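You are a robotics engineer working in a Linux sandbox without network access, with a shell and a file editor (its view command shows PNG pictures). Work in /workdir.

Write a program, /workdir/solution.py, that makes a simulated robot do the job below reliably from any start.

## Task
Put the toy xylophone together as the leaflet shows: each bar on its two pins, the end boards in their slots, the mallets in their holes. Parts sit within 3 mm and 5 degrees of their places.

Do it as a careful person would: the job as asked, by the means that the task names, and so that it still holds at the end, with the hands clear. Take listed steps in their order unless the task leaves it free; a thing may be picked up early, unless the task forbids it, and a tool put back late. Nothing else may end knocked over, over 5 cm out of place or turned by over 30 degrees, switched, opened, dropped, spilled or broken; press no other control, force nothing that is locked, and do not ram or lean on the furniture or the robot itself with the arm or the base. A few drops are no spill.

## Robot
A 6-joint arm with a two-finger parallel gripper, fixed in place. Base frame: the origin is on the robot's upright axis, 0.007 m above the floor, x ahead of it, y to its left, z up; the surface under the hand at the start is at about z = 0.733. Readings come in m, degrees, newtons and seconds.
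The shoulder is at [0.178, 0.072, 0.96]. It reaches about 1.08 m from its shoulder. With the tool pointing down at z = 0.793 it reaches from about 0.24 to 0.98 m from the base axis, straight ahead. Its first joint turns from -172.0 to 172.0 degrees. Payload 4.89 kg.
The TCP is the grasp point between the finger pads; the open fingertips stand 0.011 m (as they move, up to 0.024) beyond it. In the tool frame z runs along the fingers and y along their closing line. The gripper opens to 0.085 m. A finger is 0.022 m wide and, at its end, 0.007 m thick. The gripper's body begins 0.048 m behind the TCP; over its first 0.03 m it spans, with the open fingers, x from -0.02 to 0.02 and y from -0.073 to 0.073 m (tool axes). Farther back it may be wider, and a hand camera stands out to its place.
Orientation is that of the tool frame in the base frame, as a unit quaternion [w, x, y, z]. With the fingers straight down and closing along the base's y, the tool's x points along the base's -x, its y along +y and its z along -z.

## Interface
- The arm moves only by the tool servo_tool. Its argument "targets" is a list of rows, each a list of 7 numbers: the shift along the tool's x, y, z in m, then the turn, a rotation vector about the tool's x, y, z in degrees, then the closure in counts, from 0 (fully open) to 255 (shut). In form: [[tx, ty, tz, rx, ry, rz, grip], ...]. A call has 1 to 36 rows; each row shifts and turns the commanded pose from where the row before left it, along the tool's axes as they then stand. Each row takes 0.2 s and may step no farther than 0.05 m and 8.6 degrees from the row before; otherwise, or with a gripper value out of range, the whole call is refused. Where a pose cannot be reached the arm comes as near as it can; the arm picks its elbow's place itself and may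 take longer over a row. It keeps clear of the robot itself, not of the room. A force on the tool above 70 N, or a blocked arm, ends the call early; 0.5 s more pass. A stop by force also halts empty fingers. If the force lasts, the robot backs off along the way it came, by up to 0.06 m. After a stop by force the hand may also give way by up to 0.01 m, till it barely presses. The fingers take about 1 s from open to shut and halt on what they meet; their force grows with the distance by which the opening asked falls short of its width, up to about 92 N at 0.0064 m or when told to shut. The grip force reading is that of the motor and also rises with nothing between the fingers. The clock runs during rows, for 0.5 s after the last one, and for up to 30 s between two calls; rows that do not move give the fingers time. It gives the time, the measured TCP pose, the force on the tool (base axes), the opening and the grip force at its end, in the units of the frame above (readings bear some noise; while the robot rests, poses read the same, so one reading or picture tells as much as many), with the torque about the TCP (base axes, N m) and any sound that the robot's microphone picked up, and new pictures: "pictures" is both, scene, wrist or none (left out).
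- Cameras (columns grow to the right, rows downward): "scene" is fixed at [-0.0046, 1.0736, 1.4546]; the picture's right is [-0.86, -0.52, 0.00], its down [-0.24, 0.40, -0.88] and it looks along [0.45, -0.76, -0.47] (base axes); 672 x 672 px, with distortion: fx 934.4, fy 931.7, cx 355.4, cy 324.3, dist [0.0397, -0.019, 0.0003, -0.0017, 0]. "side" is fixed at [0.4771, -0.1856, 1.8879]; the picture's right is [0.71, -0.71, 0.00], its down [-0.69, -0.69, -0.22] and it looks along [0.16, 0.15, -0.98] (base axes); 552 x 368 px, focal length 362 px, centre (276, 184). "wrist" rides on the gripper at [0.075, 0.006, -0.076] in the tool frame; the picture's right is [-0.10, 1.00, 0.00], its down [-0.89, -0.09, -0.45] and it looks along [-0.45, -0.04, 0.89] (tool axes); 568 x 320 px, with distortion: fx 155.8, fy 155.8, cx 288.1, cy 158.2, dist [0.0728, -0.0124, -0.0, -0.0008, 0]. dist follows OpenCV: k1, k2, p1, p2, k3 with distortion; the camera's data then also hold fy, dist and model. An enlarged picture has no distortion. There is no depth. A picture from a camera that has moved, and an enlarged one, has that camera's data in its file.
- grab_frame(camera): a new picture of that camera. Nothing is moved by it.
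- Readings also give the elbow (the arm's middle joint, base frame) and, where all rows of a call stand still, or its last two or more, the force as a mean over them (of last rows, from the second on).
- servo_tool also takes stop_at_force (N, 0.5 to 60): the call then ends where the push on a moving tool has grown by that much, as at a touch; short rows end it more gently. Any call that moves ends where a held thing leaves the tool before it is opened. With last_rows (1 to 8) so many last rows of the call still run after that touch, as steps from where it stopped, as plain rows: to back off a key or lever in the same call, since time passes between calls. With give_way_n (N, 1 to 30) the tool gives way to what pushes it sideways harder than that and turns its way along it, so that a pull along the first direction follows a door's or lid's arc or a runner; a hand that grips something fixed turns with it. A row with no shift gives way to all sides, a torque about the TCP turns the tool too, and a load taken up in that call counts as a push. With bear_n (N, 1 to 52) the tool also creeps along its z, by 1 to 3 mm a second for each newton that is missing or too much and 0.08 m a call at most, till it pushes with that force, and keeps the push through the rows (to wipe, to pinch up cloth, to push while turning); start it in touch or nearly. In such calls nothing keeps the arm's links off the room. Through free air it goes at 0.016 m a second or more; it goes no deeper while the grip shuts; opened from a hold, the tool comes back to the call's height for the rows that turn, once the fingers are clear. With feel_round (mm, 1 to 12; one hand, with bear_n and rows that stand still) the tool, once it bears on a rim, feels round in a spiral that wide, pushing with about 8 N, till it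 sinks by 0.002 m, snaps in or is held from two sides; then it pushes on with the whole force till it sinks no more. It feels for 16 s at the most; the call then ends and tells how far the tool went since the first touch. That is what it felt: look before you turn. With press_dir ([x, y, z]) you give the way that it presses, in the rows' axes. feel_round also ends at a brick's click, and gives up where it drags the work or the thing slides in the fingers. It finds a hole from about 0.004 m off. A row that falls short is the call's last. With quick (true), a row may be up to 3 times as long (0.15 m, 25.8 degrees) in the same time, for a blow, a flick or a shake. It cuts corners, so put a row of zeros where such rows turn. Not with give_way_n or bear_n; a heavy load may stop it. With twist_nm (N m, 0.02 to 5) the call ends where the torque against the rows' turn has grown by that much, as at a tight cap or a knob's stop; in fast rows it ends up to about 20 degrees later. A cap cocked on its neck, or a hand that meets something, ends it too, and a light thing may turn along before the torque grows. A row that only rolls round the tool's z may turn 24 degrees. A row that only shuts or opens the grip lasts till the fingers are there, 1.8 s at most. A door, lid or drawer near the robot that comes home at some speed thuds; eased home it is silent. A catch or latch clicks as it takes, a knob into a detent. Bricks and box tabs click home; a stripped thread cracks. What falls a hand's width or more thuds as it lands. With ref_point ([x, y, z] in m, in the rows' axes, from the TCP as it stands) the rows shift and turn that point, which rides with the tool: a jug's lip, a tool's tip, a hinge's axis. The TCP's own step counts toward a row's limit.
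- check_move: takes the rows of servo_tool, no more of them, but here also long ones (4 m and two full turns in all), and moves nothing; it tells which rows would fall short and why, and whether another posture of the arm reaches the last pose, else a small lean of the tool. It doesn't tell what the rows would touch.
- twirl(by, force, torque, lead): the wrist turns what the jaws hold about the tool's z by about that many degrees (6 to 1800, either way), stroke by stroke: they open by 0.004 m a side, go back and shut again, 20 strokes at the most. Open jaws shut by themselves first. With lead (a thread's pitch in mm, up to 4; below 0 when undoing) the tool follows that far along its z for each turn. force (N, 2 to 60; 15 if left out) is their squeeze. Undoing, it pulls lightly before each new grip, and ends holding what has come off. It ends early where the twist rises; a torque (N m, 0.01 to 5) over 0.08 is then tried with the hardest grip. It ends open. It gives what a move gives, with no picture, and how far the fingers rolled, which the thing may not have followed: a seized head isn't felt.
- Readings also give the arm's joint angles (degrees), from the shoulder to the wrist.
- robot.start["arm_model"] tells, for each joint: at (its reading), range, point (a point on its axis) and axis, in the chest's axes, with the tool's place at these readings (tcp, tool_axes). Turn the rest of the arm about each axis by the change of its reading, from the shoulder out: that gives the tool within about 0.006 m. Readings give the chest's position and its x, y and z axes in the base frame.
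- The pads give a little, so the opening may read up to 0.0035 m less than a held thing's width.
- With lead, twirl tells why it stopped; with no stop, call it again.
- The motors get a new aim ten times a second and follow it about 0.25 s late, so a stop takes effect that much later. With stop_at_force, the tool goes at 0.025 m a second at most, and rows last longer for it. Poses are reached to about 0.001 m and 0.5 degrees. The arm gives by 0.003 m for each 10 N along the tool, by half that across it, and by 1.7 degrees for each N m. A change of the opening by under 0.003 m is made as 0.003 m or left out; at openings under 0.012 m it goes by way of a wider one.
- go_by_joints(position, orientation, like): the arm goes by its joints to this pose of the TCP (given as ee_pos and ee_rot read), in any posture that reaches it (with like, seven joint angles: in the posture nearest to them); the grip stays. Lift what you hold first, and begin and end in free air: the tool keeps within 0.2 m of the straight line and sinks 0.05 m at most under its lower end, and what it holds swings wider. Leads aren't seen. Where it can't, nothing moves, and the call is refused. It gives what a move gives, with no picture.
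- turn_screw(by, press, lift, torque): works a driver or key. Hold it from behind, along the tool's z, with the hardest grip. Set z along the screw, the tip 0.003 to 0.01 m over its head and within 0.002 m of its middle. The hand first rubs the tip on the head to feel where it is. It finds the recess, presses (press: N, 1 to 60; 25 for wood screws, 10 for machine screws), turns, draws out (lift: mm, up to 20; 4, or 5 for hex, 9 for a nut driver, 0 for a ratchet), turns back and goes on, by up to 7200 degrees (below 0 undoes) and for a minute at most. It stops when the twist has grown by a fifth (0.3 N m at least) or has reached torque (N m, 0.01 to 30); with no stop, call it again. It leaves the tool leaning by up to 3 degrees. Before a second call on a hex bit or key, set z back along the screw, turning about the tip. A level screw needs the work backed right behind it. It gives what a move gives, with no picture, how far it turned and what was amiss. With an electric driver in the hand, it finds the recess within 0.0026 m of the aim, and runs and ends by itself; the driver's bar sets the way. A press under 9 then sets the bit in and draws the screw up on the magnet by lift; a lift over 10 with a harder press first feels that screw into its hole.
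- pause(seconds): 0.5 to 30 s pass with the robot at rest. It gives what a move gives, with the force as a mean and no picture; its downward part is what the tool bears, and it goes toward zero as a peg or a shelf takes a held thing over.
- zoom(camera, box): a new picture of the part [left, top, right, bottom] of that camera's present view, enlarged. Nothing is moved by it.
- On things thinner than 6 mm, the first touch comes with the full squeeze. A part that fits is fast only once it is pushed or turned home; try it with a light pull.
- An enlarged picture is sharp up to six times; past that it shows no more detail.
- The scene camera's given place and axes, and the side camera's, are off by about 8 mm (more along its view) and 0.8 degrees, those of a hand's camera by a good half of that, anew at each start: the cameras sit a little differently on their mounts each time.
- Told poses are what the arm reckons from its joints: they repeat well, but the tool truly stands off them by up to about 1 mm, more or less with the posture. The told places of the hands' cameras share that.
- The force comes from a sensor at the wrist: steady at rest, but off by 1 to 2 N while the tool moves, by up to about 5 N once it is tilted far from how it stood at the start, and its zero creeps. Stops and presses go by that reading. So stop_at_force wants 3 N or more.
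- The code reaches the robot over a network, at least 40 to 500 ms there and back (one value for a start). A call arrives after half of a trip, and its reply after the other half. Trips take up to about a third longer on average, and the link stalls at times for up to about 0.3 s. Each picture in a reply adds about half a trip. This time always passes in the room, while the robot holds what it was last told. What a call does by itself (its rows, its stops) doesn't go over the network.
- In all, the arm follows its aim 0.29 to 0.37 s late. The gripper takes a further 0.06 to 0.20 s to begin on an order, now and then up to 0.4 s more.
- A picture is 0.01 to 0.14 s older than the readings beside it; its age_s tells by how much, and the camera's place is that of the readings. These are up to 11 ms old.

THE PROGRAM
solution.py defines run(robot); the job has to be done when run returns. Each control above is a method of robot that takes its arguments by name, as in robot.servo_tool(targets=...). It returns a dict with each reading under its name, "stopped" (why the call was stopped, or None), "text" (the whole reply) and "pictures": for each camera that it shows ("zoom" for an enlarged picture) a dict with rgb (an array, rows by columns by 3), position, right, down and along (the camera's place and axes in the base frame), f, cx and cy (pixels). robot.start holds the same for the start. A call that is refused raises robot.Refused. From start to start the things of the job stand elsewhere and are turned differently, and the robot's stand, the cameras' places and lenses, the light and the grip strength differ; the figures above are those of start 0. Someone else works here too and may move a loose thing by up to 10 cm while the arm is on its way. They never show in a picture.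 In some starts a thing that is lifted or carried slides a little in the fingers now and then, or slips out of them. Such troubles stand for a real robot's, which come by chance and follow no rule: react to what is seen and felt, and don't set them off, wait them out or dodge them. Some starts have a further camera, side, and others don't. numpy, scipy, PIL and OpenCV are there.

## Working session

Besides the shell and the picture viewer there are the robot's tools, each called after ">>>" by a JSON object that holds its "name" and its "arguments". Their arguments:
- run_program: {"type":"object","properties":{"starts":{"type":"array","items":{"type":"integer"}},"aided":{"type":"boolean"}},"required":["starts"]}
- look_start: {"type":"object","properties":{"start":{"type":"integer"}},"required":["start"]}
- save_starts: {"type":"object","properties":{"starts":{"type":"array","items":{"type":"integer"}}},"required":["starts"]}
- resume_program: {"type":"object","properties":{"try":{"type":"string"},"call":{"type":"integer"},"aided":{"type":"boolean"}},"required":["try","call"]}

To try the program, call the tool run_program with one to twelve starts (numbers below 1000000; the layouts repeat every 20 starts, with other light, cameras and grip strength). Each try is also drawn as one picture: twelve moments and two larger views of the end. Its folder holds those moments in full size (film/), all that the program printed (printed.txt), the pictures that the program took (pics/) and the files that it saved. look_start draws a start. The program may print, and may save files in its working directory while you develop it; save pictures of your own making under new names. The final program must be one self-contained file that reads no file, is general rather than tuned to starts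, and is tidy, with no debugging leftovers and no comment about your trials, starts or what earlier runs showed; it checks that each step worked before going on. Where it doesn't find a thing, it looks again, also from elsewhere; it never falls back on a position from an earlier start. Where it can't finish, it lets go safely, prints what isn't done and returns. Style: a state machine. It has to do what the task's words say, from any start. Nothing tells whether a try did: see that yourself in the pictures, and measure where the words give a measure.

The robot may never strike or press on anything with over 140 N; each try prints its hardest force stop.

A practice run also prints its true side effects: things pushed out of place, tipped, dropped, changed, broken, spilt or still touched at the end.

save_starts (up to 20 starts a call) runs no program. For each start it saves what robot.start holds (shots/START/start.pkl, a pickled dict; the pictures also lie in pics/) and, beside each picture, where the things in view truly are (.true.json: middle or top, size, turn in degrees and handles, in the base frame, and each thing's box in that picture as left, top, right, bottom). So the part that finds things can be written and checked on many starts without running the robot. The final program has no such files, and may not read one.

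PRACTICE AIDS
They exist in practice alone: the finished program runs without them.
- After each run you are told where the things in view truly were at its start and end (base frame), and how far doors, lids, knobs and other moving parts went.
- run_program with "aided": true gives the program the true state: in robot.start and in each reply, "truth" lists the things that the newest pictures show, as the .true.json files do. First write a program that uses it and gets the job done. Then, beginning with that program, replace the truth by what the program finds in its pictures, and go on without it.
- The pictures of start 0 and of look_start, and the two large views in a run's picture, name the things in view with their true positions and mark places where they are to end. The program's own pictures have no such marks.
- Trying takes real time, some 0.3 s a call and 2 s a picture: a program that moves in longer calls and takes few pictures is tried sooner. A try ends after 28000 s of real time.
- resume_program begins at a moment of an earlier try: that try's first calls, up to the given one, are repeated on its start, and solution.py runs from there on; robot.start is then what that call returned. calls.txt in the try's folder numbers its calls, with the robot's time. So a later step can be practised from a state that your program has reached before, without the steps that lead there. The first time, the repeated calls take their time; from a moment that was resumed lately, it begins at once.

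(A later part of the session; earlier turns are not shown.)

```bash
cd /workdir && cat src/f_find.py src/g_plan.py
```

```text
# ------------------------------------------------------------------ finding things in views

AREA = (0.25, -0.8), (1.15, 0.72)
SURE, LIKELY = 0.75, 0.58        # supports of a fitted shape


def showing(views, thing):
    return [view for view in views if view.frames(view.project(thing.middle))]


def strongest(things):
    return sorted(things, key=lambda thing: -thing.support)


def distance(thing, other):
    return np.linalg.norm(thing.middle - other.middle)


def plan_around(views, thing, radius):
    return Plan(showing(views, thing), thing.middle - radius, thing.middle + radius)


def find_body(views):
    """Sweeps for the body, then tries heights and scales; corrects the camera's mount with it."""
    plan, eye = Plan(views, *AREA), views[0].eye
    rough = strongest(guess for size in (0.94, 1.0, 1.06) for height in (0.74, 0.76)
                      for guess in plan.sweep(Body(pose(height * UP), size * MM), range(0, 360, 4), 1))[0]
    plan, trials = plan_around(views, rough, 0.22), []
    for size, rise in itertools.product((0.93, 0.98, 1.03, 1.08), (-0.024, -0.012, 0, 0.012, 0.024)):
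        for guess in plan.sweep(Body(shifted(rough.frame, rise * UP), size * MM), (-2, 0, 2, 180), 1):
            eye.correction = np.eye(4)
            trials.append((fit(guess, plan.views, (6, 4, 3, 2, 1), scale=0.03, mount=1), eye.correction))
    body, eye.correction = max(trials, key=lambda trial: trial[0].support)
    return body


def find_camera(view, body, others):
    """Corrects a fixed camera's place by the body in its view; tells whether that worked."""
    eye, trials = view.eye, []
    for swing in sorted(itertools.product(np.arange(-7, 8) * 0.4, repeat=2), key=np.linalg.norm):
        eye.correction = pose(rotation=turn(*swing))
        seen = fit(body, [view], (6, 4, 3, 2, 1, 0.6), others, shift=0, yaw=0, mount=3)
        trials.append((seen.support, eye.correction))
        if seen.support > SURE:
            break
    best, eye.correction = max(trials, key=lambda trial: trial[0])
    return best > 0.5


def find_mat(views, body):
    """Sweeps for the mat under the body: first for its width and heading, then for its length."""
    plan, mat = plan_around(views, body, 0.5), Mat(body.frame, MM)
    for axis, step, yaws in ((1, 0.03, range(-30, 31)), (0, 0.01, (-0.5, 0, 0.5))):
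        sizes = [np.where(np.arange(3) == axis, share * MM, mat.size) for share in np.arange(0.91, 1.1, step)]
        mat = strongest(guess for size in sizes for guess in plan.sweep(Mat(mat.frame, size), yaws, 1))[0]
    within = Mat(mat.frame, mat.size * (0.99, 0.97, 1))
    return fit(within, views, (5, 3, 2, 1), [body], shift=(20, 20, 0), stretch=(0.05, 0.05, 0))


def painted(part, views, others):
    """Whether the views show the part's paint where the part is supposed to be."""
    points, votes = part.place(part.paint), [False]
    for view in views:
        light, *tint = sample(view.lab, view.project(points))[view.shows(points, others)].T
        if part.hue is None:
            votes += list((light < 35) & (np.hypot(*tint) < 12))
        else:
            votes += list((np.hypot(*tint) > 9) & (np.abs(wrap(heading(tint) - part.hue)) < 42))
    return np.mean(votes) > 0.5


def refine(part, views, others):
    """The part fitted freely; without support if its colour or its length belie it."""
    is_bar, trials = isinstance(part, Bar), []
    for roll in (0, 18, -18) if is_bar else (0,):
        guess = part.at(part.frame @ pose(rotation=turn(x=roll)))
        trials.append(fit(guess, views, (5, 3, 2, 1), others, tilt=20, stretch=(0.1 * is_bar, 0, 0)))
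        if trials[-1].support > 0.85:
            break
    best = strongest(trials)[0]
    found = fit(part.at(best.frame), views, (1, 0.6), others, tilt=20)
    found.support *= abs(best.size[0] / part.size[0] - 1) < 0.023 and painted(found, views, others)
    return found


def guesses_in_holders(part, plan, body):
    """Places where an end board or a mallet may stand, each with its holder."""
    holders = [holder for height in (0, -MAT_THICKNESS) for holder in plan.sweep(
        Holder(shifted(body.frame, height * UP), body.size), range(0, 180, 3), 10)]
    for holder in strongest(holders):
        holder = fit(holder, plan.views, (4, 3, 2, 1), [body], shift=(20, 20, 0))
        for side in (1, -1) if holder.support > 0.5 else ():
            foot = holder.place((side * (30 if isinstance(part, Board) else 40), 0, 5))
            yield part.at(pose(foot, holder.frame[:3, :3] @ turn(z=90))), holder


def guesses_lying(part, plan, body):
    """Places where the part may lie: on the table or the mat, or else on top of something."""
    for heights in (MAT_THICKNESS * np.array([-1, -0.5, 0]), np.arange(1, 11) * 0.009):
        for rest in part.rests:
            shapes = [part.resting(rest, body.frame[:3, 3] + height * UP) for height in heights]
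            yaws = range(0, 180 if isinstance(part, Bar) else 360, 4)
            guesses = strongest(guess for shape in shapes for guess in plan.sweep(shape, yaws, 20))
            for guess in itertools.islice((g for g in guesses if painted(g, plan.views, [body])), 10):
                yield guess, None


def find_part(part, plan, body, others):
    """The part where the views show it best, and the holder that it stands in, if any."""
    guesses = guesses_lying(part, plan, body)
    if not isinstance(part, Bar):
        guesses = itertools.chain(guesses_in_holders(part, plan, body), guesses)
    best, least = (None, None), LIKELY
    for guess, holder in guesses:
        found = refine(guess, showing(plan.views, guess), others + [holder] * bool(holder))
        if found.support > least and all(distance(found, other) > 0.008 for other in others):
            best, least = (found, holder), found.support
        if least > SURE:
            break
    return best


def triangulate(views):
    """Points in space at which the features of neighbouring views meet."""
    sift, points = cv2.SIFT_create(contrastThreshold=0.015), [np.zeros((0, 3))]
    features = [(view, *sift.detectAndCompute(view.rgb, None)) for view in views]
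    for (a, spots_a, looks_a), (b, spots_b, looks_b) in itertools.combinations(features, 2):
        base = b.camera[:3, 3] - a.camera[:3, 3]
        if 0.05 < np.linalg.norm(base) < 0.3 and min(len(spots_a), len(spots_b)) > 1:
            pairs = [first for first, second in cv2.BFMatcher().knnMatch(looks_a, looks_b, k=2)
                     if first.distance < 0.8 * second.distance]
            rays_a = a.rays([spots_a[pair.queryIdx].pt for pair in pairs])
            rays_b = b.rays([spots_b[pair.trainIdx].pt for pair in pairs])
            normals = np.cross(rays_a, rays_b)
            depths = (np.cross(base, rays_b) * normals).sum(1) / np.maximum((normals ** 2).sum(1), 1e-9)
            meet = (np.abs(unit(normals) @ base) < 1.5 * MM) & (depths > 0.15) & (depths < 1)
            points.append((a.camera[:3, 3] + rays_a * depths[:, None])[meet])
    return np.vstack(points)


def find_clutter(views, relief):
    """Whatever else stands on the table, such as the leaflet, as a set of columns."""
    points = triangulate(views)
    points = points[(points[:, 2] > relief.floor + 0.03) & (relief.widened(15).at(points) < relief.floor + 0.015)]
    points = np.unique(np.round(points / 0.004), axis=0) * 0.004
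    points = points[cKDTree(points).query_ball_point(points, 0.03, return_length=True) >= 4]
    clutter = Thing(pose(relief.floor * UP), MM)
    clutter.boxes = np.array([block(x, y, 0.13 * z, 0.13 * z, 0, 1.06 * z) for x, y, z in clutter.local(points)])
    return clutter


# ------------------------------------------------------------------ planning the hand's poses

class Relief:
    """The heights of all that stands on the table, on a millimetre grid."""

    ORIGIN, SHAPE = np.array([0.1, -1.0]), np.array([1250, 1900])

    def __init__(self, floor, things):
        self.floor = floor
        self.heights = np.full(self.SHAPE, floor, np.float32)
        for thing in things:
            for low, high in thing.boxes:
                self.add(thing, low, high)

    def cells(self, points):
        return np.clip(np.round((points[..., :2] - self.ORIGIN) / MM).astype(int), 0, self.SHAPE - 1)

    def add(self, thing, low, high):
        """Raises the cells to where their vertical lines leave a box of the thing."""
        cells = self.cells(thing.place(list(itertools.product(*zip(low, high)))))
        window = tuple(map(slice, cells.min(0), cells.max(0) + 1))
        feet = thing.local(np.insert(np.dstack(np.mgrid[window]) * MM + self.ORIGIN, 2, 0, axis=2))
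        up = thing.frame[2, :3] / thing.size + 1e-9
        first, second = (low - feet) / up, (high - feet) / up
        enter, leave = np.minimum(first, second).max(2), np.maximum(first, second).min(2)
        self.heights[window] = np.maximum(self.heights[window], leave * (enter < leave))

    def widened(self, cells):
        twin = copy.copy(self)
        twin.heights = cv2.dilate(self.heights, cv2.getStructuringElement(cv2.MORPH_ELLIPSE, (2 * cells + 1,) * 2))
        return twin

    def at(self, points):
        return self.heights[tuple(self.cells(points).T)]

    def gap(self, points):
        """How far the points could sink before one of them touches."""
        return (points[:, 2] - self.at(points)).min()


@functools.lru_cache(maxsize=64)
def hand_points(opening, width):
    return np.vstack([Fingers(np.eye(4), opening, width).surface(), Palm(np.eye(4), MM).surface()])


def lean_of(hand):
    return angle_between(hand[:3, 2], -UP)


Grasp = collections.namedtuple("Grasp", "cost hand way grip width opening")
Release = collections.namedtuple("Release", "cost hand short")
LET_GO = 7 * MM


class Planner:
    """Chooses hand poses for a part that are within reach and clear of all else."""

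    def __init__(self, relief, body):
        self.body = body
        self.tight, self.roomy = relief.widened(1), relief.widened(4)

    def release(self, hold, width, places, drop):
        """The best way to bring a held part to one of the places, or short of it by the drop at most."""
        points, options = hand_points(width + LET_GO, width), []
        for place in places:
            hand = place @ inverse(hold)
            if lean_of(hand) < 56 and reachable(hand) and reachable(shifted(hand, 0.04 * UP)):
                short = max(1.2 * MM - self.tight.gap(carry(hand, points)), 0)
                cramped = self.roomy.gap(carry(hand, points)) + short < 0
                if short <= drop:
                    options.append(Release(lean_of(hand) / 30 + wrist_roll(hand) / 90 + cramped, hand, short))
        return min(options, key=lambda option: option.cost, default=None)

    @staticmethod
    def approaches(part, grips):
        """The hand in many attitudes on the grips, each with its way in; the plainest come first."""
        options = []
        for grip, side in itertools.product(grips, (1, -1)):
            closing = side * part.frame[:3, :3] @ grip.axis
            slope, yaw = 90 - angle_between(closing, UP), heading(closing) - 90
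            plain = grip.cost + abs(slope) / 20 + abs(wrap(yaw - heading(part.frame[:3, 3]))) / 120
            options += [(plain + abs(pitch) / 15 + abs(roll) / 4, grip, yaw, slope + roll, pitch)
                        for pitch in range(-48, 49, 6) for roll in range(-20, 21, 4) if abs(slope + roll) < 42]
        for cost, grip, yaw, roll, pitch in sorted(options, key=lambda option: option[0]):
            upright = turn(z=yaw) @ turn(x=roll)
            rotation = upright @ turn(y=pitch) @ FINGERS_DOWN
            corner = 11 * MM * np.array([pitch / 64, 0, -abs(np.sin(np.radians(pitch)))])
            tip = part.place(grip.point) - upright @ (corner + grip.depth * part.size[0] * UP)
            hand = pose(tip - finger_reach(grip.width * part.size[0]) * rotation[:, 2], rotation)
            if reachable(shifted(hand, 0.03 * UP)):
                yield cost, hand, -upright[:, 2], grip

    def grasp(self, part):
        """The best grasp, by far preferring one with which the part can be put in its place."""
        best, least = None, np.inf
        for plain, hand, way, grip in self.approaches(part, part.grips):
            if plain >= least:
                break
            width = grip.width * part.size[0]
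            for play, narrow in ((13 * MM, 0), (6 * MM, 1.5)):
                opening = min(width + play, FULL_OPENING)
                points = carry(hand, hand_points(opening, width))
                rise = max(0.8 * MM - self.tight.gap(points), 0)
                if rise > grip.spare * MM or self.tight.gap(points - 0.03 * way) < 0:
                    continue
                raised = shifted(hand, -rise / -way[2] * way)
                cost = plain + narrow + 0.6 * rise / MM + 2 * (self.roomy.gap(points) + rise < 0)
                if cost < least:
                    release = self.release(held_pose(part, raised, grip), width,
                                           part.homes(self.body), part.drop * part.size[0])
                    cost += release.cost if release else 12
                if cost < least:
                    best, least = Grasp(cost, raised, way, grip, width, opening), cost
        return best

    def touch(self, part):
        """The shut hand with its tips on top of the part's middle, or None."""
        top = [*part.middle[:2], Relief(0, [part]).at(part.middle)]
        axes = [axis for axis in np.eye(3) if abs(part.frame[2, :3] @ axis) < 0.7]
        for _, hand, _, _ in self.approaches(part, [Grip(part.local(top), axis, 0, 0, 0, 0) for axis in axes]):
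            if self.tight.gap(carry(hand, hand_points(0, 0))) > 0:
                return hand
        return None

    def slide(self, part):
        """The shortest free level shift after which the part can be grasped, or None."""
        inner = part.middle + 0.85 * (part.surface() - part.middle)
        ceiling = max(self.tight.at(inner).max(), self.tight.floor) + 2 * MM
        for length in (0.025, 0.05, 0.08, 0.11):
            options = []
            for yaw in range(0, 360, 30):
                shift = length * turn(z=yaw)[:, 0]
                if all(self.tight.at(inner + share * shift).max() < ceiling for share in np.linspace(0, 1.1, 12)):
                    grasp = self.grasp(part.at(shifted(part.frame, shift)))
                    options += [(grasp.cost, shift)] if grasp else []
            if options:
                return min(options, key=lambda option: option[0])[1]
        return None


def held_pose(part, hand, grip):
    """The part's pose in the tool frame, once the pads have centred it and turned it to their plane."""
    hold = inverse(hand) @ part.frame
    point, axis = part.at(hold).place(grip.point), hold[:3, :3] @ grip.axis
    across = np.array([0.0, np.sign(axis[1]), 0.0])
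    swing = turn(*unit(np.cross(axis, across)) * angle_between(axis, across))
    return pose(point * (1, 0, 1), swing) @ shifted(hold, -point)
```

```bash
cd /workdir && cat src/h_scene.py src/i_job.py src/recorder.py src/dev.py
```

```text
# ------------------------------------------------------------------ what is known of the table

class Scene:
    """The body, the mat, the holders, the clutter, and the parts in the leaflet's order."""

    def __init__(self, body, views):
        size = body.size
        self.body, self.mat = body, find_mat(views, body)
        self.holders, self.clutter = [], Thing(np.eye(4), MM)
        self.parts = ([Bar(size, index) for index in range(8)]
                      + [Board(size, (x, 0, END_TOP - Board.entry)) for x in (-SLOT_X, SLOT_X)]
                      + [Mallet(size, (SOCKET_X, y, PLATE_TOP - Mallet.entry)) for y in (SOCKET_Y, -SOCKET_Y)])

    @property
    def level(self):
        return self.body.frame[2, 3]

    @property
    def known(self):
        return [part for part in self.parts if part.known]

    def others(self, part=None):
        return [self.body, *self.holders, *(other for other in self.known if other is not part)]

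    def relief(self, without=None):
        return Relief(self.level - MAT_THICKNESS, [self.mat, self.clutter, *self.others(without)])

    def planner(self, part):
        return Planner(self.relief(without=part), self.body)

    def track_body(self, views, guess=None):
        """Fits the body anew, and moves the parts on it along; tells whether the views show it."""
        body = fit(guess or self.body, views, (3, 2, 1, 0.6), self.known + self.holders, shift=(5, 5, 0), yaw=2)
        if body.support < 0.5:
            return False
        for part in self.parts:
            if part.seated:
                part.frame = body.frame @ inverse(self.body.frame) @ part.frame
        self.body = body
        return True

    def track(self, part, views):
        """Fits the part anew; tells whether it is about where it was."""
        found = refine(part, views, self.others(part))
        part.known = found.support > LIKELY
        if part.known:
            part.frame = part.upright(found.frame)
        return part.known

    def update(self, views):
        """Checks the things that the views cover, and looks for those that are missing."""
        plan = Plan(views, *AREA)
        if len(showing(views, self.body)) > 1 and not self.track_body(views):
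            for guess in plan.sweep(self.body, range(0, 360, 2), 1):
                self.track_body(views, guess)
        for part in self.known:
            if not part.seated and len(showing(views, part)) > 1:
                self.track(part, showing(views, part))
        for part in reversed(self.parts):
            found, holder = (None, None) if part.known else find_part(part, plan, self.body, self.others())
            if found:
                part.frame, part.known = part.upright(found.frame), True
            if holder:
                self.holders = [old for old in self.holders if distance(old, holder) > 0.13] + [holder]

    def free_spots(self):
        """Places on the bare table along the mat's near side, the roomiest first."""
        relief, side = self.relief(), np.sign(self.mat.local(np.zeros(3))[1])
        spots = self.mat.place([(x, side * 215, -MAT_THICKNESS / MM) for x in (0, -90, 90, -180, 180, -270, 270)])
        around = np.vstack([ring(0, 0, 0, radius, 60)[:, :3] for radius in np.arange(0, 0.08, 0.008)])
        return [spot for spot in spots if relief.gap(spot + around) > -2 * MM]


# ------------------------------------------------------------------ the job

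SURVEY_HEIGHT = 1.12
CRUISE = 0.175                   # above the mat, and so above everything of the kit
HOVER = 0.03
SEATED = (2 * MM, 3.0)
NUDGES = np.array([(0, 0), (0, 0), (1, 0), (-1, 0), (0, 1), (0, -1), (1, 1), (-1, -1), (1, -1), (-1, 1)]) * MM
MAX_STEPS_PER_PART = 90

State = enum.Enum("State", "SURVEY CHOOSE INSPECT SEARCH GRASP DRAG CARRY PARK INSERT PRESS REVIEW GIVE_UP END")


def survey_poses(yaw=0.0):
    """Hand poses high over the table, in rows; the last row looks at what stands at the back."""
    columns = (-0.42, -0.14, 0.14, 0.42)
    rows = [(0.42, 0, columns), (0.55, 0, columns), (0.68, 0, columns), (0.78, 8, columns),
            (0.66, 42, (-0.55, -0.4, -0.25, -0.05, 0.15, 0.35))]
    return [pose((x, y, SURVEY_HEIGHT), hand_rotation(yaw, (lean, 0)))
            for number, (x, lean, ys) in enumerate(rows) for y in ys[::(-1) ** number]]


class Assembly:
    """The state machine. Each state is a method that returns the next state."""

    def __init__(self, robot):
        self.robot = robot
        self.arm = Arm(robot)
        self.eye = Eye(self.arm, "wrist")
        self.eyes = [self.eye]
        self.scene = None
        self.part = None             # the part whose turn it is
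        self.views = []              # the latest close views of it
        self.hold = None             # its pose in the tool frame, while it is held
        self.width = None
        self.tries = collections.Counter()
        self.reviews = 0

    def run(self):
        state = State.SURVEY
        while state is not State.END:
            state = self.step(state)

    def step(self, state):
        self.tries[state] += 1
        try:
            if sum(self.tries.values()) > MAX_STEPS_PER_PART and state is not State.GIVE_UP:
                raise Trouble(f"too many tries with the {self.part.name}")
            return getattr(self, state.name.lower())()
        except (Trouble, self.robot.Refused) as trouble:
            print(f"Trouble: {trouble}.")
            return State.END if state is State.GIVE_UP else State.GIVE_UP

    # -------------------------------------------------------------- moving and looking

    def outline(self):
        """Points of the hand and of what it holds, in the tool frame."""
        opening = round(max(self.arm.opening, 0), 3)
        points = hand_points(opening, opening)
        return points if self.hold is None else np.vstack([points, self.part.at(self.hold).surface()])

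    def travel(self, goal):
        """Goes up, across and down to the goal, clear of all that is known."""
        relief, points = self.scene.relief(without=None if self.hold is None else self.part), self.outline()
        relief = relief.widened(8)
        for height in self.scene.level + CRUISE + 0.02 * np.arange(9):
            ends = [within_reach(shifted(end, max(height - carry(end, points)[:, 2].min(), 0) * UP))
                    for end in (self.arm.aim, goal)]
            if all(relief.gap(carry(hand, points)) > 0.01 for hand in between(*ends, 0.015)):
                break
        return self.arm.move(*ends, goal)

    def viewpoint(self, target, span, yaw=0.0, lean=(0.0, 0.0)):
        """A hand pose that has the target this far from the camera, in front of the fingers."""
        relief = self.scene.relief().widened(8) if self.scene else Relief(0, [])
        sight = self.eye.mount[:3, 3] + span * unit(np.array([-0.25, 0.0, 1.0]))
        for extra in range(0, 45, 3):
            rotation = hand_rotation(yaw, lean + extra * unit(target[:2]))
            hand = pose(target - rotation @ sight, rotation)
            if reachable(hand) and relief.gap(carry(hand, self.outline())) > 0.02:
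                return hand
        return within_reach(pose((*target[:2], SURVEY_HEIGHT), hand_rotation(yaw)))

    def look_at(self, thing, margin):
        """Close views of a thing from two sides."""
        yaw = heading(thing.middle)
        hands = [self.viewpoint(thing.middle, 0.3, yaw, side * 18 * turn(z=yaw)[:2, 1]) for side in (-1, 1)]
        views = []
        for hand in sorted(hands, key=lambda hand: np.linalg.norm(hand[:3, 3] - self.arm.aim[:3, 3])):
            self.travel(hand)
            views.append(self.eye.look(thing.corners(margin)))
        return views

    def tour(self, hands):
        """Wide views from hand poses at the survey's height."""
        self.arm.rise(SURVEY_HEIGHT - self.arm.aim[2, 3], step=0.035)
        views = []
        for hand in hands:
            self.arm.move(within_reach(hand))
            views.append(self.eye.look_ahead())
        return views

    def calibrate(self, body, views):
        """Looks at the body from ever more different sides, to fix its pose and the camera's mount."""
        views = showing(views, body)
        for yaw, lean, span in ((0, (0, 0), 0.26), (0, (0, 28), 0.3), (35, (22, 0), 0.3), (80, (0, 0), 0.33),
                                (0, (0, -28), 0.3), (-80, (0, 0), 0.33)):
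            self.arm.move(self.viewpoint(body.middle, span, yaw, lean))
            views.append(self.eye.look(body.corners()))
            body = fit(body, views, (6, 4, 2, 1), scale=0.1, mount=1)
        return fit(body, views, (1, 0.6, 0.6), scale=0.1, mount=1)

    def measure_hold(self, views):
        """Fits the held part; tells whether it is still in the fingers."""
        part, hand = self.part, self.arm.hand
        if not self.arm.gripping:
            return False
        trials = []
        for pitch in (0, 8, -8, 16, -16, 25, -25, 35, -35):
            pivot = pose((0, 0, finger_reach(self.width) - 8 * MM))
            guess = part.at(hand @ pivot @ pose(rotation=turn(y=pitch)) @ inverse(pivot) @ self.hold)
            pinched = np.abs(self.hold[1, :3])
            swing = 0.3 + 10 * pinched
            trials.append(fit(guess, views, (8, 5, 3, 2, 1, 0.6), self.scene.others(part),
                              shift=10.2 - 10 * pinched, tilt=swing[:2], yaw=swing[2]))
            if trials[-1].support > SURE:
                break
        found = strongest(trials)[0]
        if found.support > 0.45:
            self.hold = inverse(hand) @ found.frame
        part.frame = hand @ self.hold
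        return True

    def let_go(self):
        """Opens a little and draws the hand away; the part is expected where it was set down."""
        self.hold = None
        self.arm.set_opening(min(self.width + LET_GO, FULL_OPENING))
        self.arm.rise(0.045)
        return State.INSPECT

    def lose(self):
        print(f"The {self.part.name} is not in the fingers.")
        self.part.frame, self.part.known, self.hold = self.arm.hand @ self.hold, False, None
        return State.SEARCH

    # -------------------------------------------------------------- states

    def survey(self):
        """Looks over the whole table and finds everything on it."""
        if self.tries[State.SURVEY] > 3:
            raise Trouble("the xylophone's body is not to be seen")
        views = self.tour(survey_poses(yaw=(0, 30, -30)[self.tries[State.SURVEY] - 1]))
        body = find_body(views)
        if body.support > 0.4:
            body = self.calibrate(body, views)
        if body.support < SURE:
            return State.SURVEY
        self.scene = Scene(body, views)
        self.scene.update(views)
        self.scene.clutter = find_clutter(views, self.scene.relief())
        side_eye = Eye(self.arm, "scene")
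        if find_camera(side_eye.look(body.corners(30)), self.scene.body, self.scene.known + self.scene.holders):
            self.eyes.append(side_eye)
        return State.CHOOSE

    def choose(self):
        """Takes the next part in the leaflet's order."""
        self.tries.clear()
        waiting = [part for part in self.scene.parts if not part.seated]
        if not waiting:
            return State.REVIEW
        self.part = waiting[0]
        return State.INSPECT if all(part.known for part in waiting) else State.SEARCH

    def inspect(self):
        """Looks closely at the part: is it where it was, and is that its place?"""
        part, scene = self.part, self.scene
        self.arm.set_opening(FULL_OPENING)
        on_body = part.misfit(scene.body)[0] < 0.04
        self.views = self.look_at(part, 45 if on_body else 12)
        if on_body:
            scene.track_body(self.views)
        if not scene.track(part, self.views):
            return State.SEARCH
        if np.less(part.misfit(scene.body), SEATED).all():
            print(f"The {part.name} is in its place.")
            part.seated = True
            return State.CHOOSE
        return State.GRASP

    def search(self):
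        """Looks for what is missing: around the part's last place, then over the whole table."""
        part, views = self.part, []
        self.arm.set_opening(FULL_OPENING)
        x, y = unit(part.middle[:2]) * np.clip(np.hypot(*part.middle[:2]), 0.47, 0.8)
        nearby = [pose((x + dx, y + dy, SURVEY_HEIGHT), hand_rotation(0))
                  for dx, dy in ((-0.1, 0), (-0.03, -0.1), (0.05, 0), (-0.03, 0.1))]
        for hands in (nearby, survey_poses(), survey_poses(yaw=40)):
            views += self.tour(hands)
            self.scene.update(views)
            if part.known:
                return State.INSPECT
        raise Trouble(f"the {part.name} is not to be seen")

    def grasp(self):
        """Takes the part, after a last look from just above it, and lifts it."""
        part, arm, others = self.part, self.arm, self.scene.others(self.part)
        grasp = self.scene.planner(part).grasp(part)
        if grasp is None:
            return State.DRAG
        hover = shifted(grasp.hand, -HOVER * grasp.way)
        arm.set_opening(grasp.opening)
        if not self.travel(hover):
            return State.SEARCH
        arm.settle(hover, (0, 0, finger_reach(grasp.width)))
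        view = self.eye.look(part.corners(5))
        seen = fit(part, self.views + [view], (2, 1, 0.6), others, tilt=5)
        if support(seen, [view], others) < 0.4 and self.tries[State.GRASP] % 3:
            return State.INSPECT
        if not arm.feel(shifted(arm.aim, HOVER * grasp.way), force=6, step=4 * MM):
            if arm.hand[2, 3] - grasp.hand[2, 3] > 3 * MM:
                return State.SEARCH
        arm.set_opening(grasp.width - 5.5 * MM)
        self.hold, self.width = held_pose(seen, arm.hand, grasp.grip), grasp.width
        if not arm.gripping or arm.opening > grasp.width + 4 * MM:
            return self.let_go()
        arm.rise(HOVER, step=6 * MM)
        return State.CARRY

    def drag(self):
        """Slides a part that cannot be grasped to a freer place, with the fingertips on top of it."""
        part, arm, planner = self.part, self.arm, self.scene.planner(self.part)
        hand, shift = planner.touch(part), planner.slide(part)
        if hand is None or shift is None:
            raise Trouble(f"there is no room for the fingers at the {part.name}")
        arm.set_opening(0)
        if self.travel(shifted(hand, 0.015 * UP)) and not arm.feel(shifted(hand, -4 * MM * UP), force=4):
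            arm.move(shifted(arm.aim, shift), step=5 * MM, bear_n=5)
            part.frame = shifted(part.frame, shift)
        return State.SEARCH

    def carry(self):
        """Checks how the part sits in the fingers and brings it over its place."""
        part, scene = self.part, self.scene
        if not self.measure_hold([self.eye.look(part.at(self.arm.hand @ self.hold).corners(8))]):
            return self.lose()
        release = scene.planner(part).release(self.hold, self.width, part.homes(scene.body), part.drop * part.size[0] + MM)
        if release is None:
            return State.PARK
        self.tries[State.INSERT] = 0
        arrived = self.travel(shifted(release.hand, (part.entry * part.size[0] + 0.015) * UP))
        return State.INSERT if arrived else State.CARRY

    def insert(self):
        """Measures the part against the body, lines it up, and lowers it by feel."""
        part, scene, arm = self.part, self.scene, self.arm
        if self.tries[State.INSERT] > len(NUDGES):
            raise Trouble(f"the {part.name} does not go into its place")
        points = np.vstack([part.at(arm.hand @ self.hold).corners(5), part.at(part.homes(scene.body)[0]).corners(25)])
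        views = [eye.look(points) for eye in self.eyes]
        if not self.measure_hold(views):
            return self.lose()
        scene.track_body(views)
        release = scene.planner(part).release(self.hold, self.width, part.homes(scene.body), part.drop * part.size[0] + 2 * MM)
        if release is None:
            return State.PARK
        entry = part.entry * part.size[0] + 4 * MM
        above = shifted(release.hand, entry * UP)
        arm.move(shifted(above, 0.011 * UP), above, step=6 * MM)
        arm.settle(shifted(above, [*NUDGES[self.tries[State.INSERT] - 1], 0]), self.hold[:3, 3])
        depth = arm.hand[2, 3] - release.hand[2, 3] - (release.short or -2 * MM)
        arm.feel(shifted(arm.aim, -depth * UP), force=5)
        if arm.hand[2, 3] - release.hand[2, 3] < release.short + 3 * MM:
            part.frame = release.hand @ self.hold
            return self.let_go()
        arm.move(shifted(above, 0.011 * UP), step=8 * MM)
        return State.INSERT

    def park(self):
        """Lays the part down on the bare table, to take it again in a better way."""
        part, arm, planner = self.part, self.arm, self.scene.planner(self.part)
        for spot, rest in itertools.product(self.scene.free_spots(), part.parked):
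            places = [part.resting(rest, spot, yaw).frame for yaw in range(0, 360, 30)]
            release = planner.release(self.hold, self.width, places, 6 * MM)
            if release:
                if not self.travel(shifted(release.hand, HOVER * UP)):
                    return State.CARRY
                arm.feel(shifted(release.hand, -2 * MM * UP), force=4, step=3 * MM)
                part.frame = release.hand @ self.hold
                return self.let_go()
        raise Trouble(f"there is no way to lay the {part.name} down")

    def review(self):
        """Looks at the finished xylophone; a part that has shifted gets another turn."""
        self.reviews += 1
        scene = self.scene
        views = self.look_at(scene.body, 35)
        if not scene.track_body(views):
            scene.update(self.tour(survey_poses()))
            views = self.look_at(scene.body, 35)
        for part in scene.parts:
            part.seated = scene.track(part, views) and np.less(part.misfit(scene.body), SEATED).all()
            part.known = True
        if not all(part.seated for part in scene.parts):
            return State.CHOOSE if self.reviews < 3 else State.GIVE_UP
        print("The xylophone is complete.")
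        return State.END

    def give_up(self):
        """Sets down what is held, clears the hand and says what is left to do."""
        left = [part.name for part in self.scene.parts if not part.seated] if self.scene else ["all parts"]
        print("Not in place:", ", ".join(left))
        if self.hold is not None:
            self.park()
        self.arm.rise(SURVEY_HEIGHT - self.arm.aim[2, 3], step=0.035)
        return State.END


def run(robot):
    Assembly(robot).run()

import pickle as _pickle
class _Recorder:
    def __init__(s, robot):
        s._r = robot; s.start = robot.start; s.Refused = robot.Refused
        s._f = open('log.pkl', 'wb'); s._n = 0
        s._put('start', {}, robot.start)
    def _put(s, name, args, reply):
        r = dict(reply)
        r['pictures'] = {c: {**p, 'rgb': cv2.imencode('.png', np.asarray(p['rgb']))[1] if name == 'start' else None} for c, p in (reply.get('pictures') or {}).items()}
        _pickle.dump((name, args, r), s._f); s._f.flush()
    def __getattr__(s, name):
        def call(**k):
            r = getattr(s._r, name)(**k); s._n += 1; s._put(name, k, r)
            if r.get('truth'): s.truth = r['truth']
            return r
        return call

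import time as _time, sys as _sys
_LOG=open('dev.txt','w'); _SNAP=open('snap.pkl','wb')
def note(*a): print(*a,file=_LOG,flush=True)
np.set_printoptions(suppress=True,precision=1,linewidth=200)
def _wrap(cls,name,after):
    f=getattr(cls,name)
    def g(s,*a,**k):
        before=dict(vars(s)); r=f(s,*a,**k); after(s,before,r,*a,**k); return r
    setattr(cls,name,g)
_fit=fit; _last=[]
def fit(*a,**k):
    r=_fit(*a,**k); _last.append(r.support); del _last[:-12]; return r
_step=Assembly.step
def _step2(s,state):
    globals()['JOB']=s; c=s.scene
    if c: _pickle.dump(dict(call=s.robot._n,state=state.name,eyes={e.name:e.correction for e in s.eyes},mat=(c.mat.frame,c.mat.size),body=(c.body.frame,c.body.size),holders=[h.frame for h in c.holders],clutter=(c.clutter.frame,c.clutter.boxes),parts=[(p.frame,p.known,p.seated) for p in c.parts],hold=s.hold,part=s.part and c.parts.index(s.part)),_SNAP); _SNAP.flush()
    note('== %s %s call %d t=%.0f'%(state.name,s.part.name if s.part else '',s.robot._n,s.arm.reading['time_s'])); return _step(s,state)
Assembly.step=_step2
def _d(a,b): 
    d=inverse(a)@b; return '%s %s'%(d[:3,3]*1e3,turn_of(d))
_wrap(Assembly,'measure_hold',lambda s,b,r,v: note('  hold',r,_d(b['hold'],s.hold),'sup %.2f'%_last[-1],['%.2f'%support(s.part,[x],s.scene.others(s.part)) for x in v],'open %.1f/%.1f'%(s.arm.opening*1e3,s.width*1e3)))
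_wrap(Scene,'track_body',lambda s,b,r,v,g=None: note('  body',r,_d(b['body'].frame,s.body.frame),'sup %.2f'%_last[-1]))
_wrap(Arm,'feel',lambda s,b,r,g,**k: note('  feel',r,(s.hand[:3,3]-g[:3,3])*1e3,s.reading['force'],s.reading['stopped']))
_wrap(Arm,'settle',lambda s,b,r,g,p: note('  settle',(carry(g,p)-carry(s.hand,p))*1e3))
_wrap(Arm,'send',lambda s,b,r,*a,**k: (not r and 'stop_at_force' not in k or 'sound' in s.reading['text']) and note('  SEND',r,s.reading['stopped'],[l for l in s.reading['text'].split('\n') if 'sound' in l or 'short' in l or 'row' in l]))
_wrap(Planner,'grasp',lambda s,b,r,p: note('  grasp',r and 'c%.1f %s ang%s op%.0f'%(r.cost,r.grip.point,hand_angles(r.hand),(r.opening-r.width)*1e3)))
_track=Scene.track
def _track2(s,p,v):
    f=p.frame; r=_track(s,p,v); m=p.misfit(s.body)
    note('  track',p.name,r,_d(f,p.frame),'sup %.2f'%_last[-1],'misfit %.1f %.1f'%(m[0]*1e3,m[1]),'tilt %.1f'%angle_between(p.frame[:3,2],UP)); return r
Scene.track=_track2
_fc=find_camera
def find_camera(v,*a):
    r=_fc(v,*a); note('  camera',r,'%.2f'%_last[-1],_d(np.eye(4),v.eye.correction)); return r
_fp=find_part
def find_part(p,*a):
    r=_fp(p,*a); note('  find',p.name,r[0] and '%.2f %s tilt %.0f'%(r[0].support,r[0].middle*1e3,angle_between(r[0].frame[:3,2],UP))); return r
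def run(robot):
    Assembly(robot if 'Replay' in type(robot).__name__ else _Recorder(robot)).run()
```

```bash
cd /workdir && cat replay.py rp.py moves.py t15.py mont.py par.sh
```

```text
from data import *
class Stop(BaseException): pass
class Replay:
    class Refused(Exception): pass
    def __init__(s,L,upto): s.L=L; s.start=L[0][2]; s._n=0; s.upto=upto
    def __getattr__(s,name):
        def call(**k):
            if s._n>=s.upto or s._n+1>=len(s.L): raise Stop
            s._n+=1; n,a,r=s.L[s._n]; assert n==name,(s._n,n,name); return r
        return call
def rundir(d): return d if os.path.isdir(str(d)) else sorted(glob.glob(f'/workdir/runs/{d}'))[-1]
def state(S,d):
    """views (by call number) with the run's calibration, and the scene snapshots by call number"""
    d=rundir(d); L=load(d); eyes,V=views_of(S,L); snaps={}
    with open(d+'/snap.pkl','rb') as f:
        while True:
            try: x=pickle.load(f); snaps[x['call']]=x
            except EOFError: break
    last=snaps[max(snaps)]
    for c,m in last['eyes'].items(): eyes[c].correction=m
    def scene(call):
        x=snaps[max(k for k in snaps if k<=call)]
        fm=S.find_mat; S.find_mat=lambda *a:S.Mat(*x['mat']); sc=S.Scene(S.Body(*x['body']),None); S.find_mat=fm
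        sc.holders=[S.Holder(h,sc.body.size) for h in x['holders']]
        sc.clutter=S.Thing(x['clutter'][0],1e-3); sc.clutter.boxes=x['clutter'][1]
        for p,(f,k,se) in zip(sc.parts,x['parts']): p.frame,p.known,p.seated=f,k,se
        sc.hold=x['hold']; sc.part=sc.parts[x['part']] if x['part'] is not None else None
        return sc
    return L,{v.call:v for v in V},scene
def overlay(S,v,things,others=(),z=2,colours=((0,255,0),(255,255,0),(0,255,255),(255,0,255))):
    im=cv2.resize(v.rgb,None,fx=z,fy=z,interpolation=cv2.INTER_CUBIC)
    for t,c in zip(things,list(colours)*9):
        e=S.visible_edges(t,v,[o for o in others if o is not t])
        for u in v.project(t.place(e[:,:3])): cv2.circle(im,tuple(np.round(((u+.5)*z-.5)*8).astype(int)),8,c,-1,cv2.LINE_AA,3)
    return im
from replay import *
d=rundir(sys.argv[1]); L=load(d); os.makedirs(f'/tmp/rp{os.getpid()}'); os.chdir(f'/tmp/rp{os.getpid()}')
S=module(sorted(glob.glob('/workdir/src/[a-z]_*.py'))+['/workdir/src/recorder.py','/workdir/src/dev.py'])
try: S.run(Replay(L,int(sys.argv[2])))
except Stop: pass
os.system(f'cp snap.pkl {d}/')
from replay import *
import pickle
def raw(d):
    out=[]
    with open(d+'/log.pkl','rb') as f:
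        while True:
            try: out.append(pickle.load(f))
            except EOFError: return out
if __name__=='__main__':
  for d in sorted(glob.glob('/workdir/runs/'+sys.argv[1])):
    L=raw(d); seen={}; print(d)
    for k,(n,a,r) in enumerate(L):
        if 'ee_pos' in r: ee=r['ee_pos']
        for t in r.get('truth') or []:
            if len(sys.argv)>2 and not any(w in t['name'] for w in sys.argv[2].split(',')): continue
            old=seen.setdefault(t['name'],[])
            if not any(np.linalg.norm(np.subtract(o[0],t['centre']))<0.004 for o in old):
                if k>62: print(' ',k,t['name'],t['centre'],t.get('yaw'),t.get('tilt'),'hand',ee)
                old.append([t['centre'],k])
from replay import *
S=module()
L,V,sc=state(S,'008_start1')
def ortho(v,thing,y,res=0.125):
    xs=np.arange(-42,42,res); zs=np.arange(104,-6,-res)
    G=np.stack(np.broadcast_arrays(xs[None],y,zs[:,None]),-1)
    px=v.project(thing.place(G)).astype(np.float32)
    im=cv2.remap(v.rgb,px,None,cv2.INTER_CUBIC)
    P=np.vstack([S.BOARD_PROFILE,S.BOARD_PROFILE[::-1]*(-1,1)])
    for x,z in P: cv2.circle(im,(int(round((x+42)/res)),int(round((104-z)/res))),2,(0,255,0),-1)
    return im
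ims=[]
for k0,k1 in ((318,325),(338,345)):
    s=sc(k1); vs=[V[k0+1],V[k0+2]]
    # hold as measured: recover from logged deltas by refit
    s0=sc(k0); hand=vs[0].fingers.frame
    best=None
    for pitch in (0,-4,-30,-33):
        piv=S.pose((0,0,0.016)); g=s0.part.at(hand@piv@S.pose(rotation=S.turn(y=pitch))@S.inverse(piv)@s0.hold)
        for dz in (-.01,0,.01):
          for dx in (-.01,0,.01):
            f=S.fit(g.at(S.shifted(g.frame,(dx,0,dz))),vs,(8,5,3,2,1,.6),s0.others(s0.part),tilt=10)
            if best is None or f.support>best.support: best=f
    print(best.support,(S.inverse(hand)@best.frame)[:3,3]*1e3,S.turn_of(S.inverse(hand)@best.frame))
    ims.append(ortho(vs[1],best,4*np.sign(best.local(vs[1].camera[:3,3])[1])))
s=sc(318); p=s.parts[9]; p=S.fit(p,[V[320]],(3,2,1,.6),s.others(p),shift=(5,.1,5),yaw=0); print(p.support)
ims.append(ortho(V[320],p,4*np.sign(p.local(V[320].camera[:3,3])[1])))
mont(ims,3,'v/a.png')
import cv2,numpy as np
def mont(ims,cols,path,scale=1):
    h=max(i.shape[0] for i in ims); w=max(i.shape[1] for i in ims)
    rows=(len(ims)+cols-1)//cols
    M=np.zeros((rows*h,cols*w,3),np.uint8)
    for k,i in enumerate(ims):
        if i.ndim==2: i=np.dstack([i]*3)
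        M[k//cols*h:k//cols*h+i.shape[0],k%cols*w:k%cols*w+i.shape[1]]=i
    if scale!=1: M=cv2.resize(M,None,fx=scale,fy=scale,interpolation=cv2.INTER_AREA if scale<1 else cv2.INTER_CUBIC)
    cv2.imwrite(path,M[...,::-1])
export OMP_NUM_THREADS=1 OPENBLAS_NUM_THREADS=1; python3 $1 0 > /tmp/o0 & python3 $1 1 > /tmp/o1; wait; sort -s -n -k1,1 /tmp/o0 /tmp/o1
```

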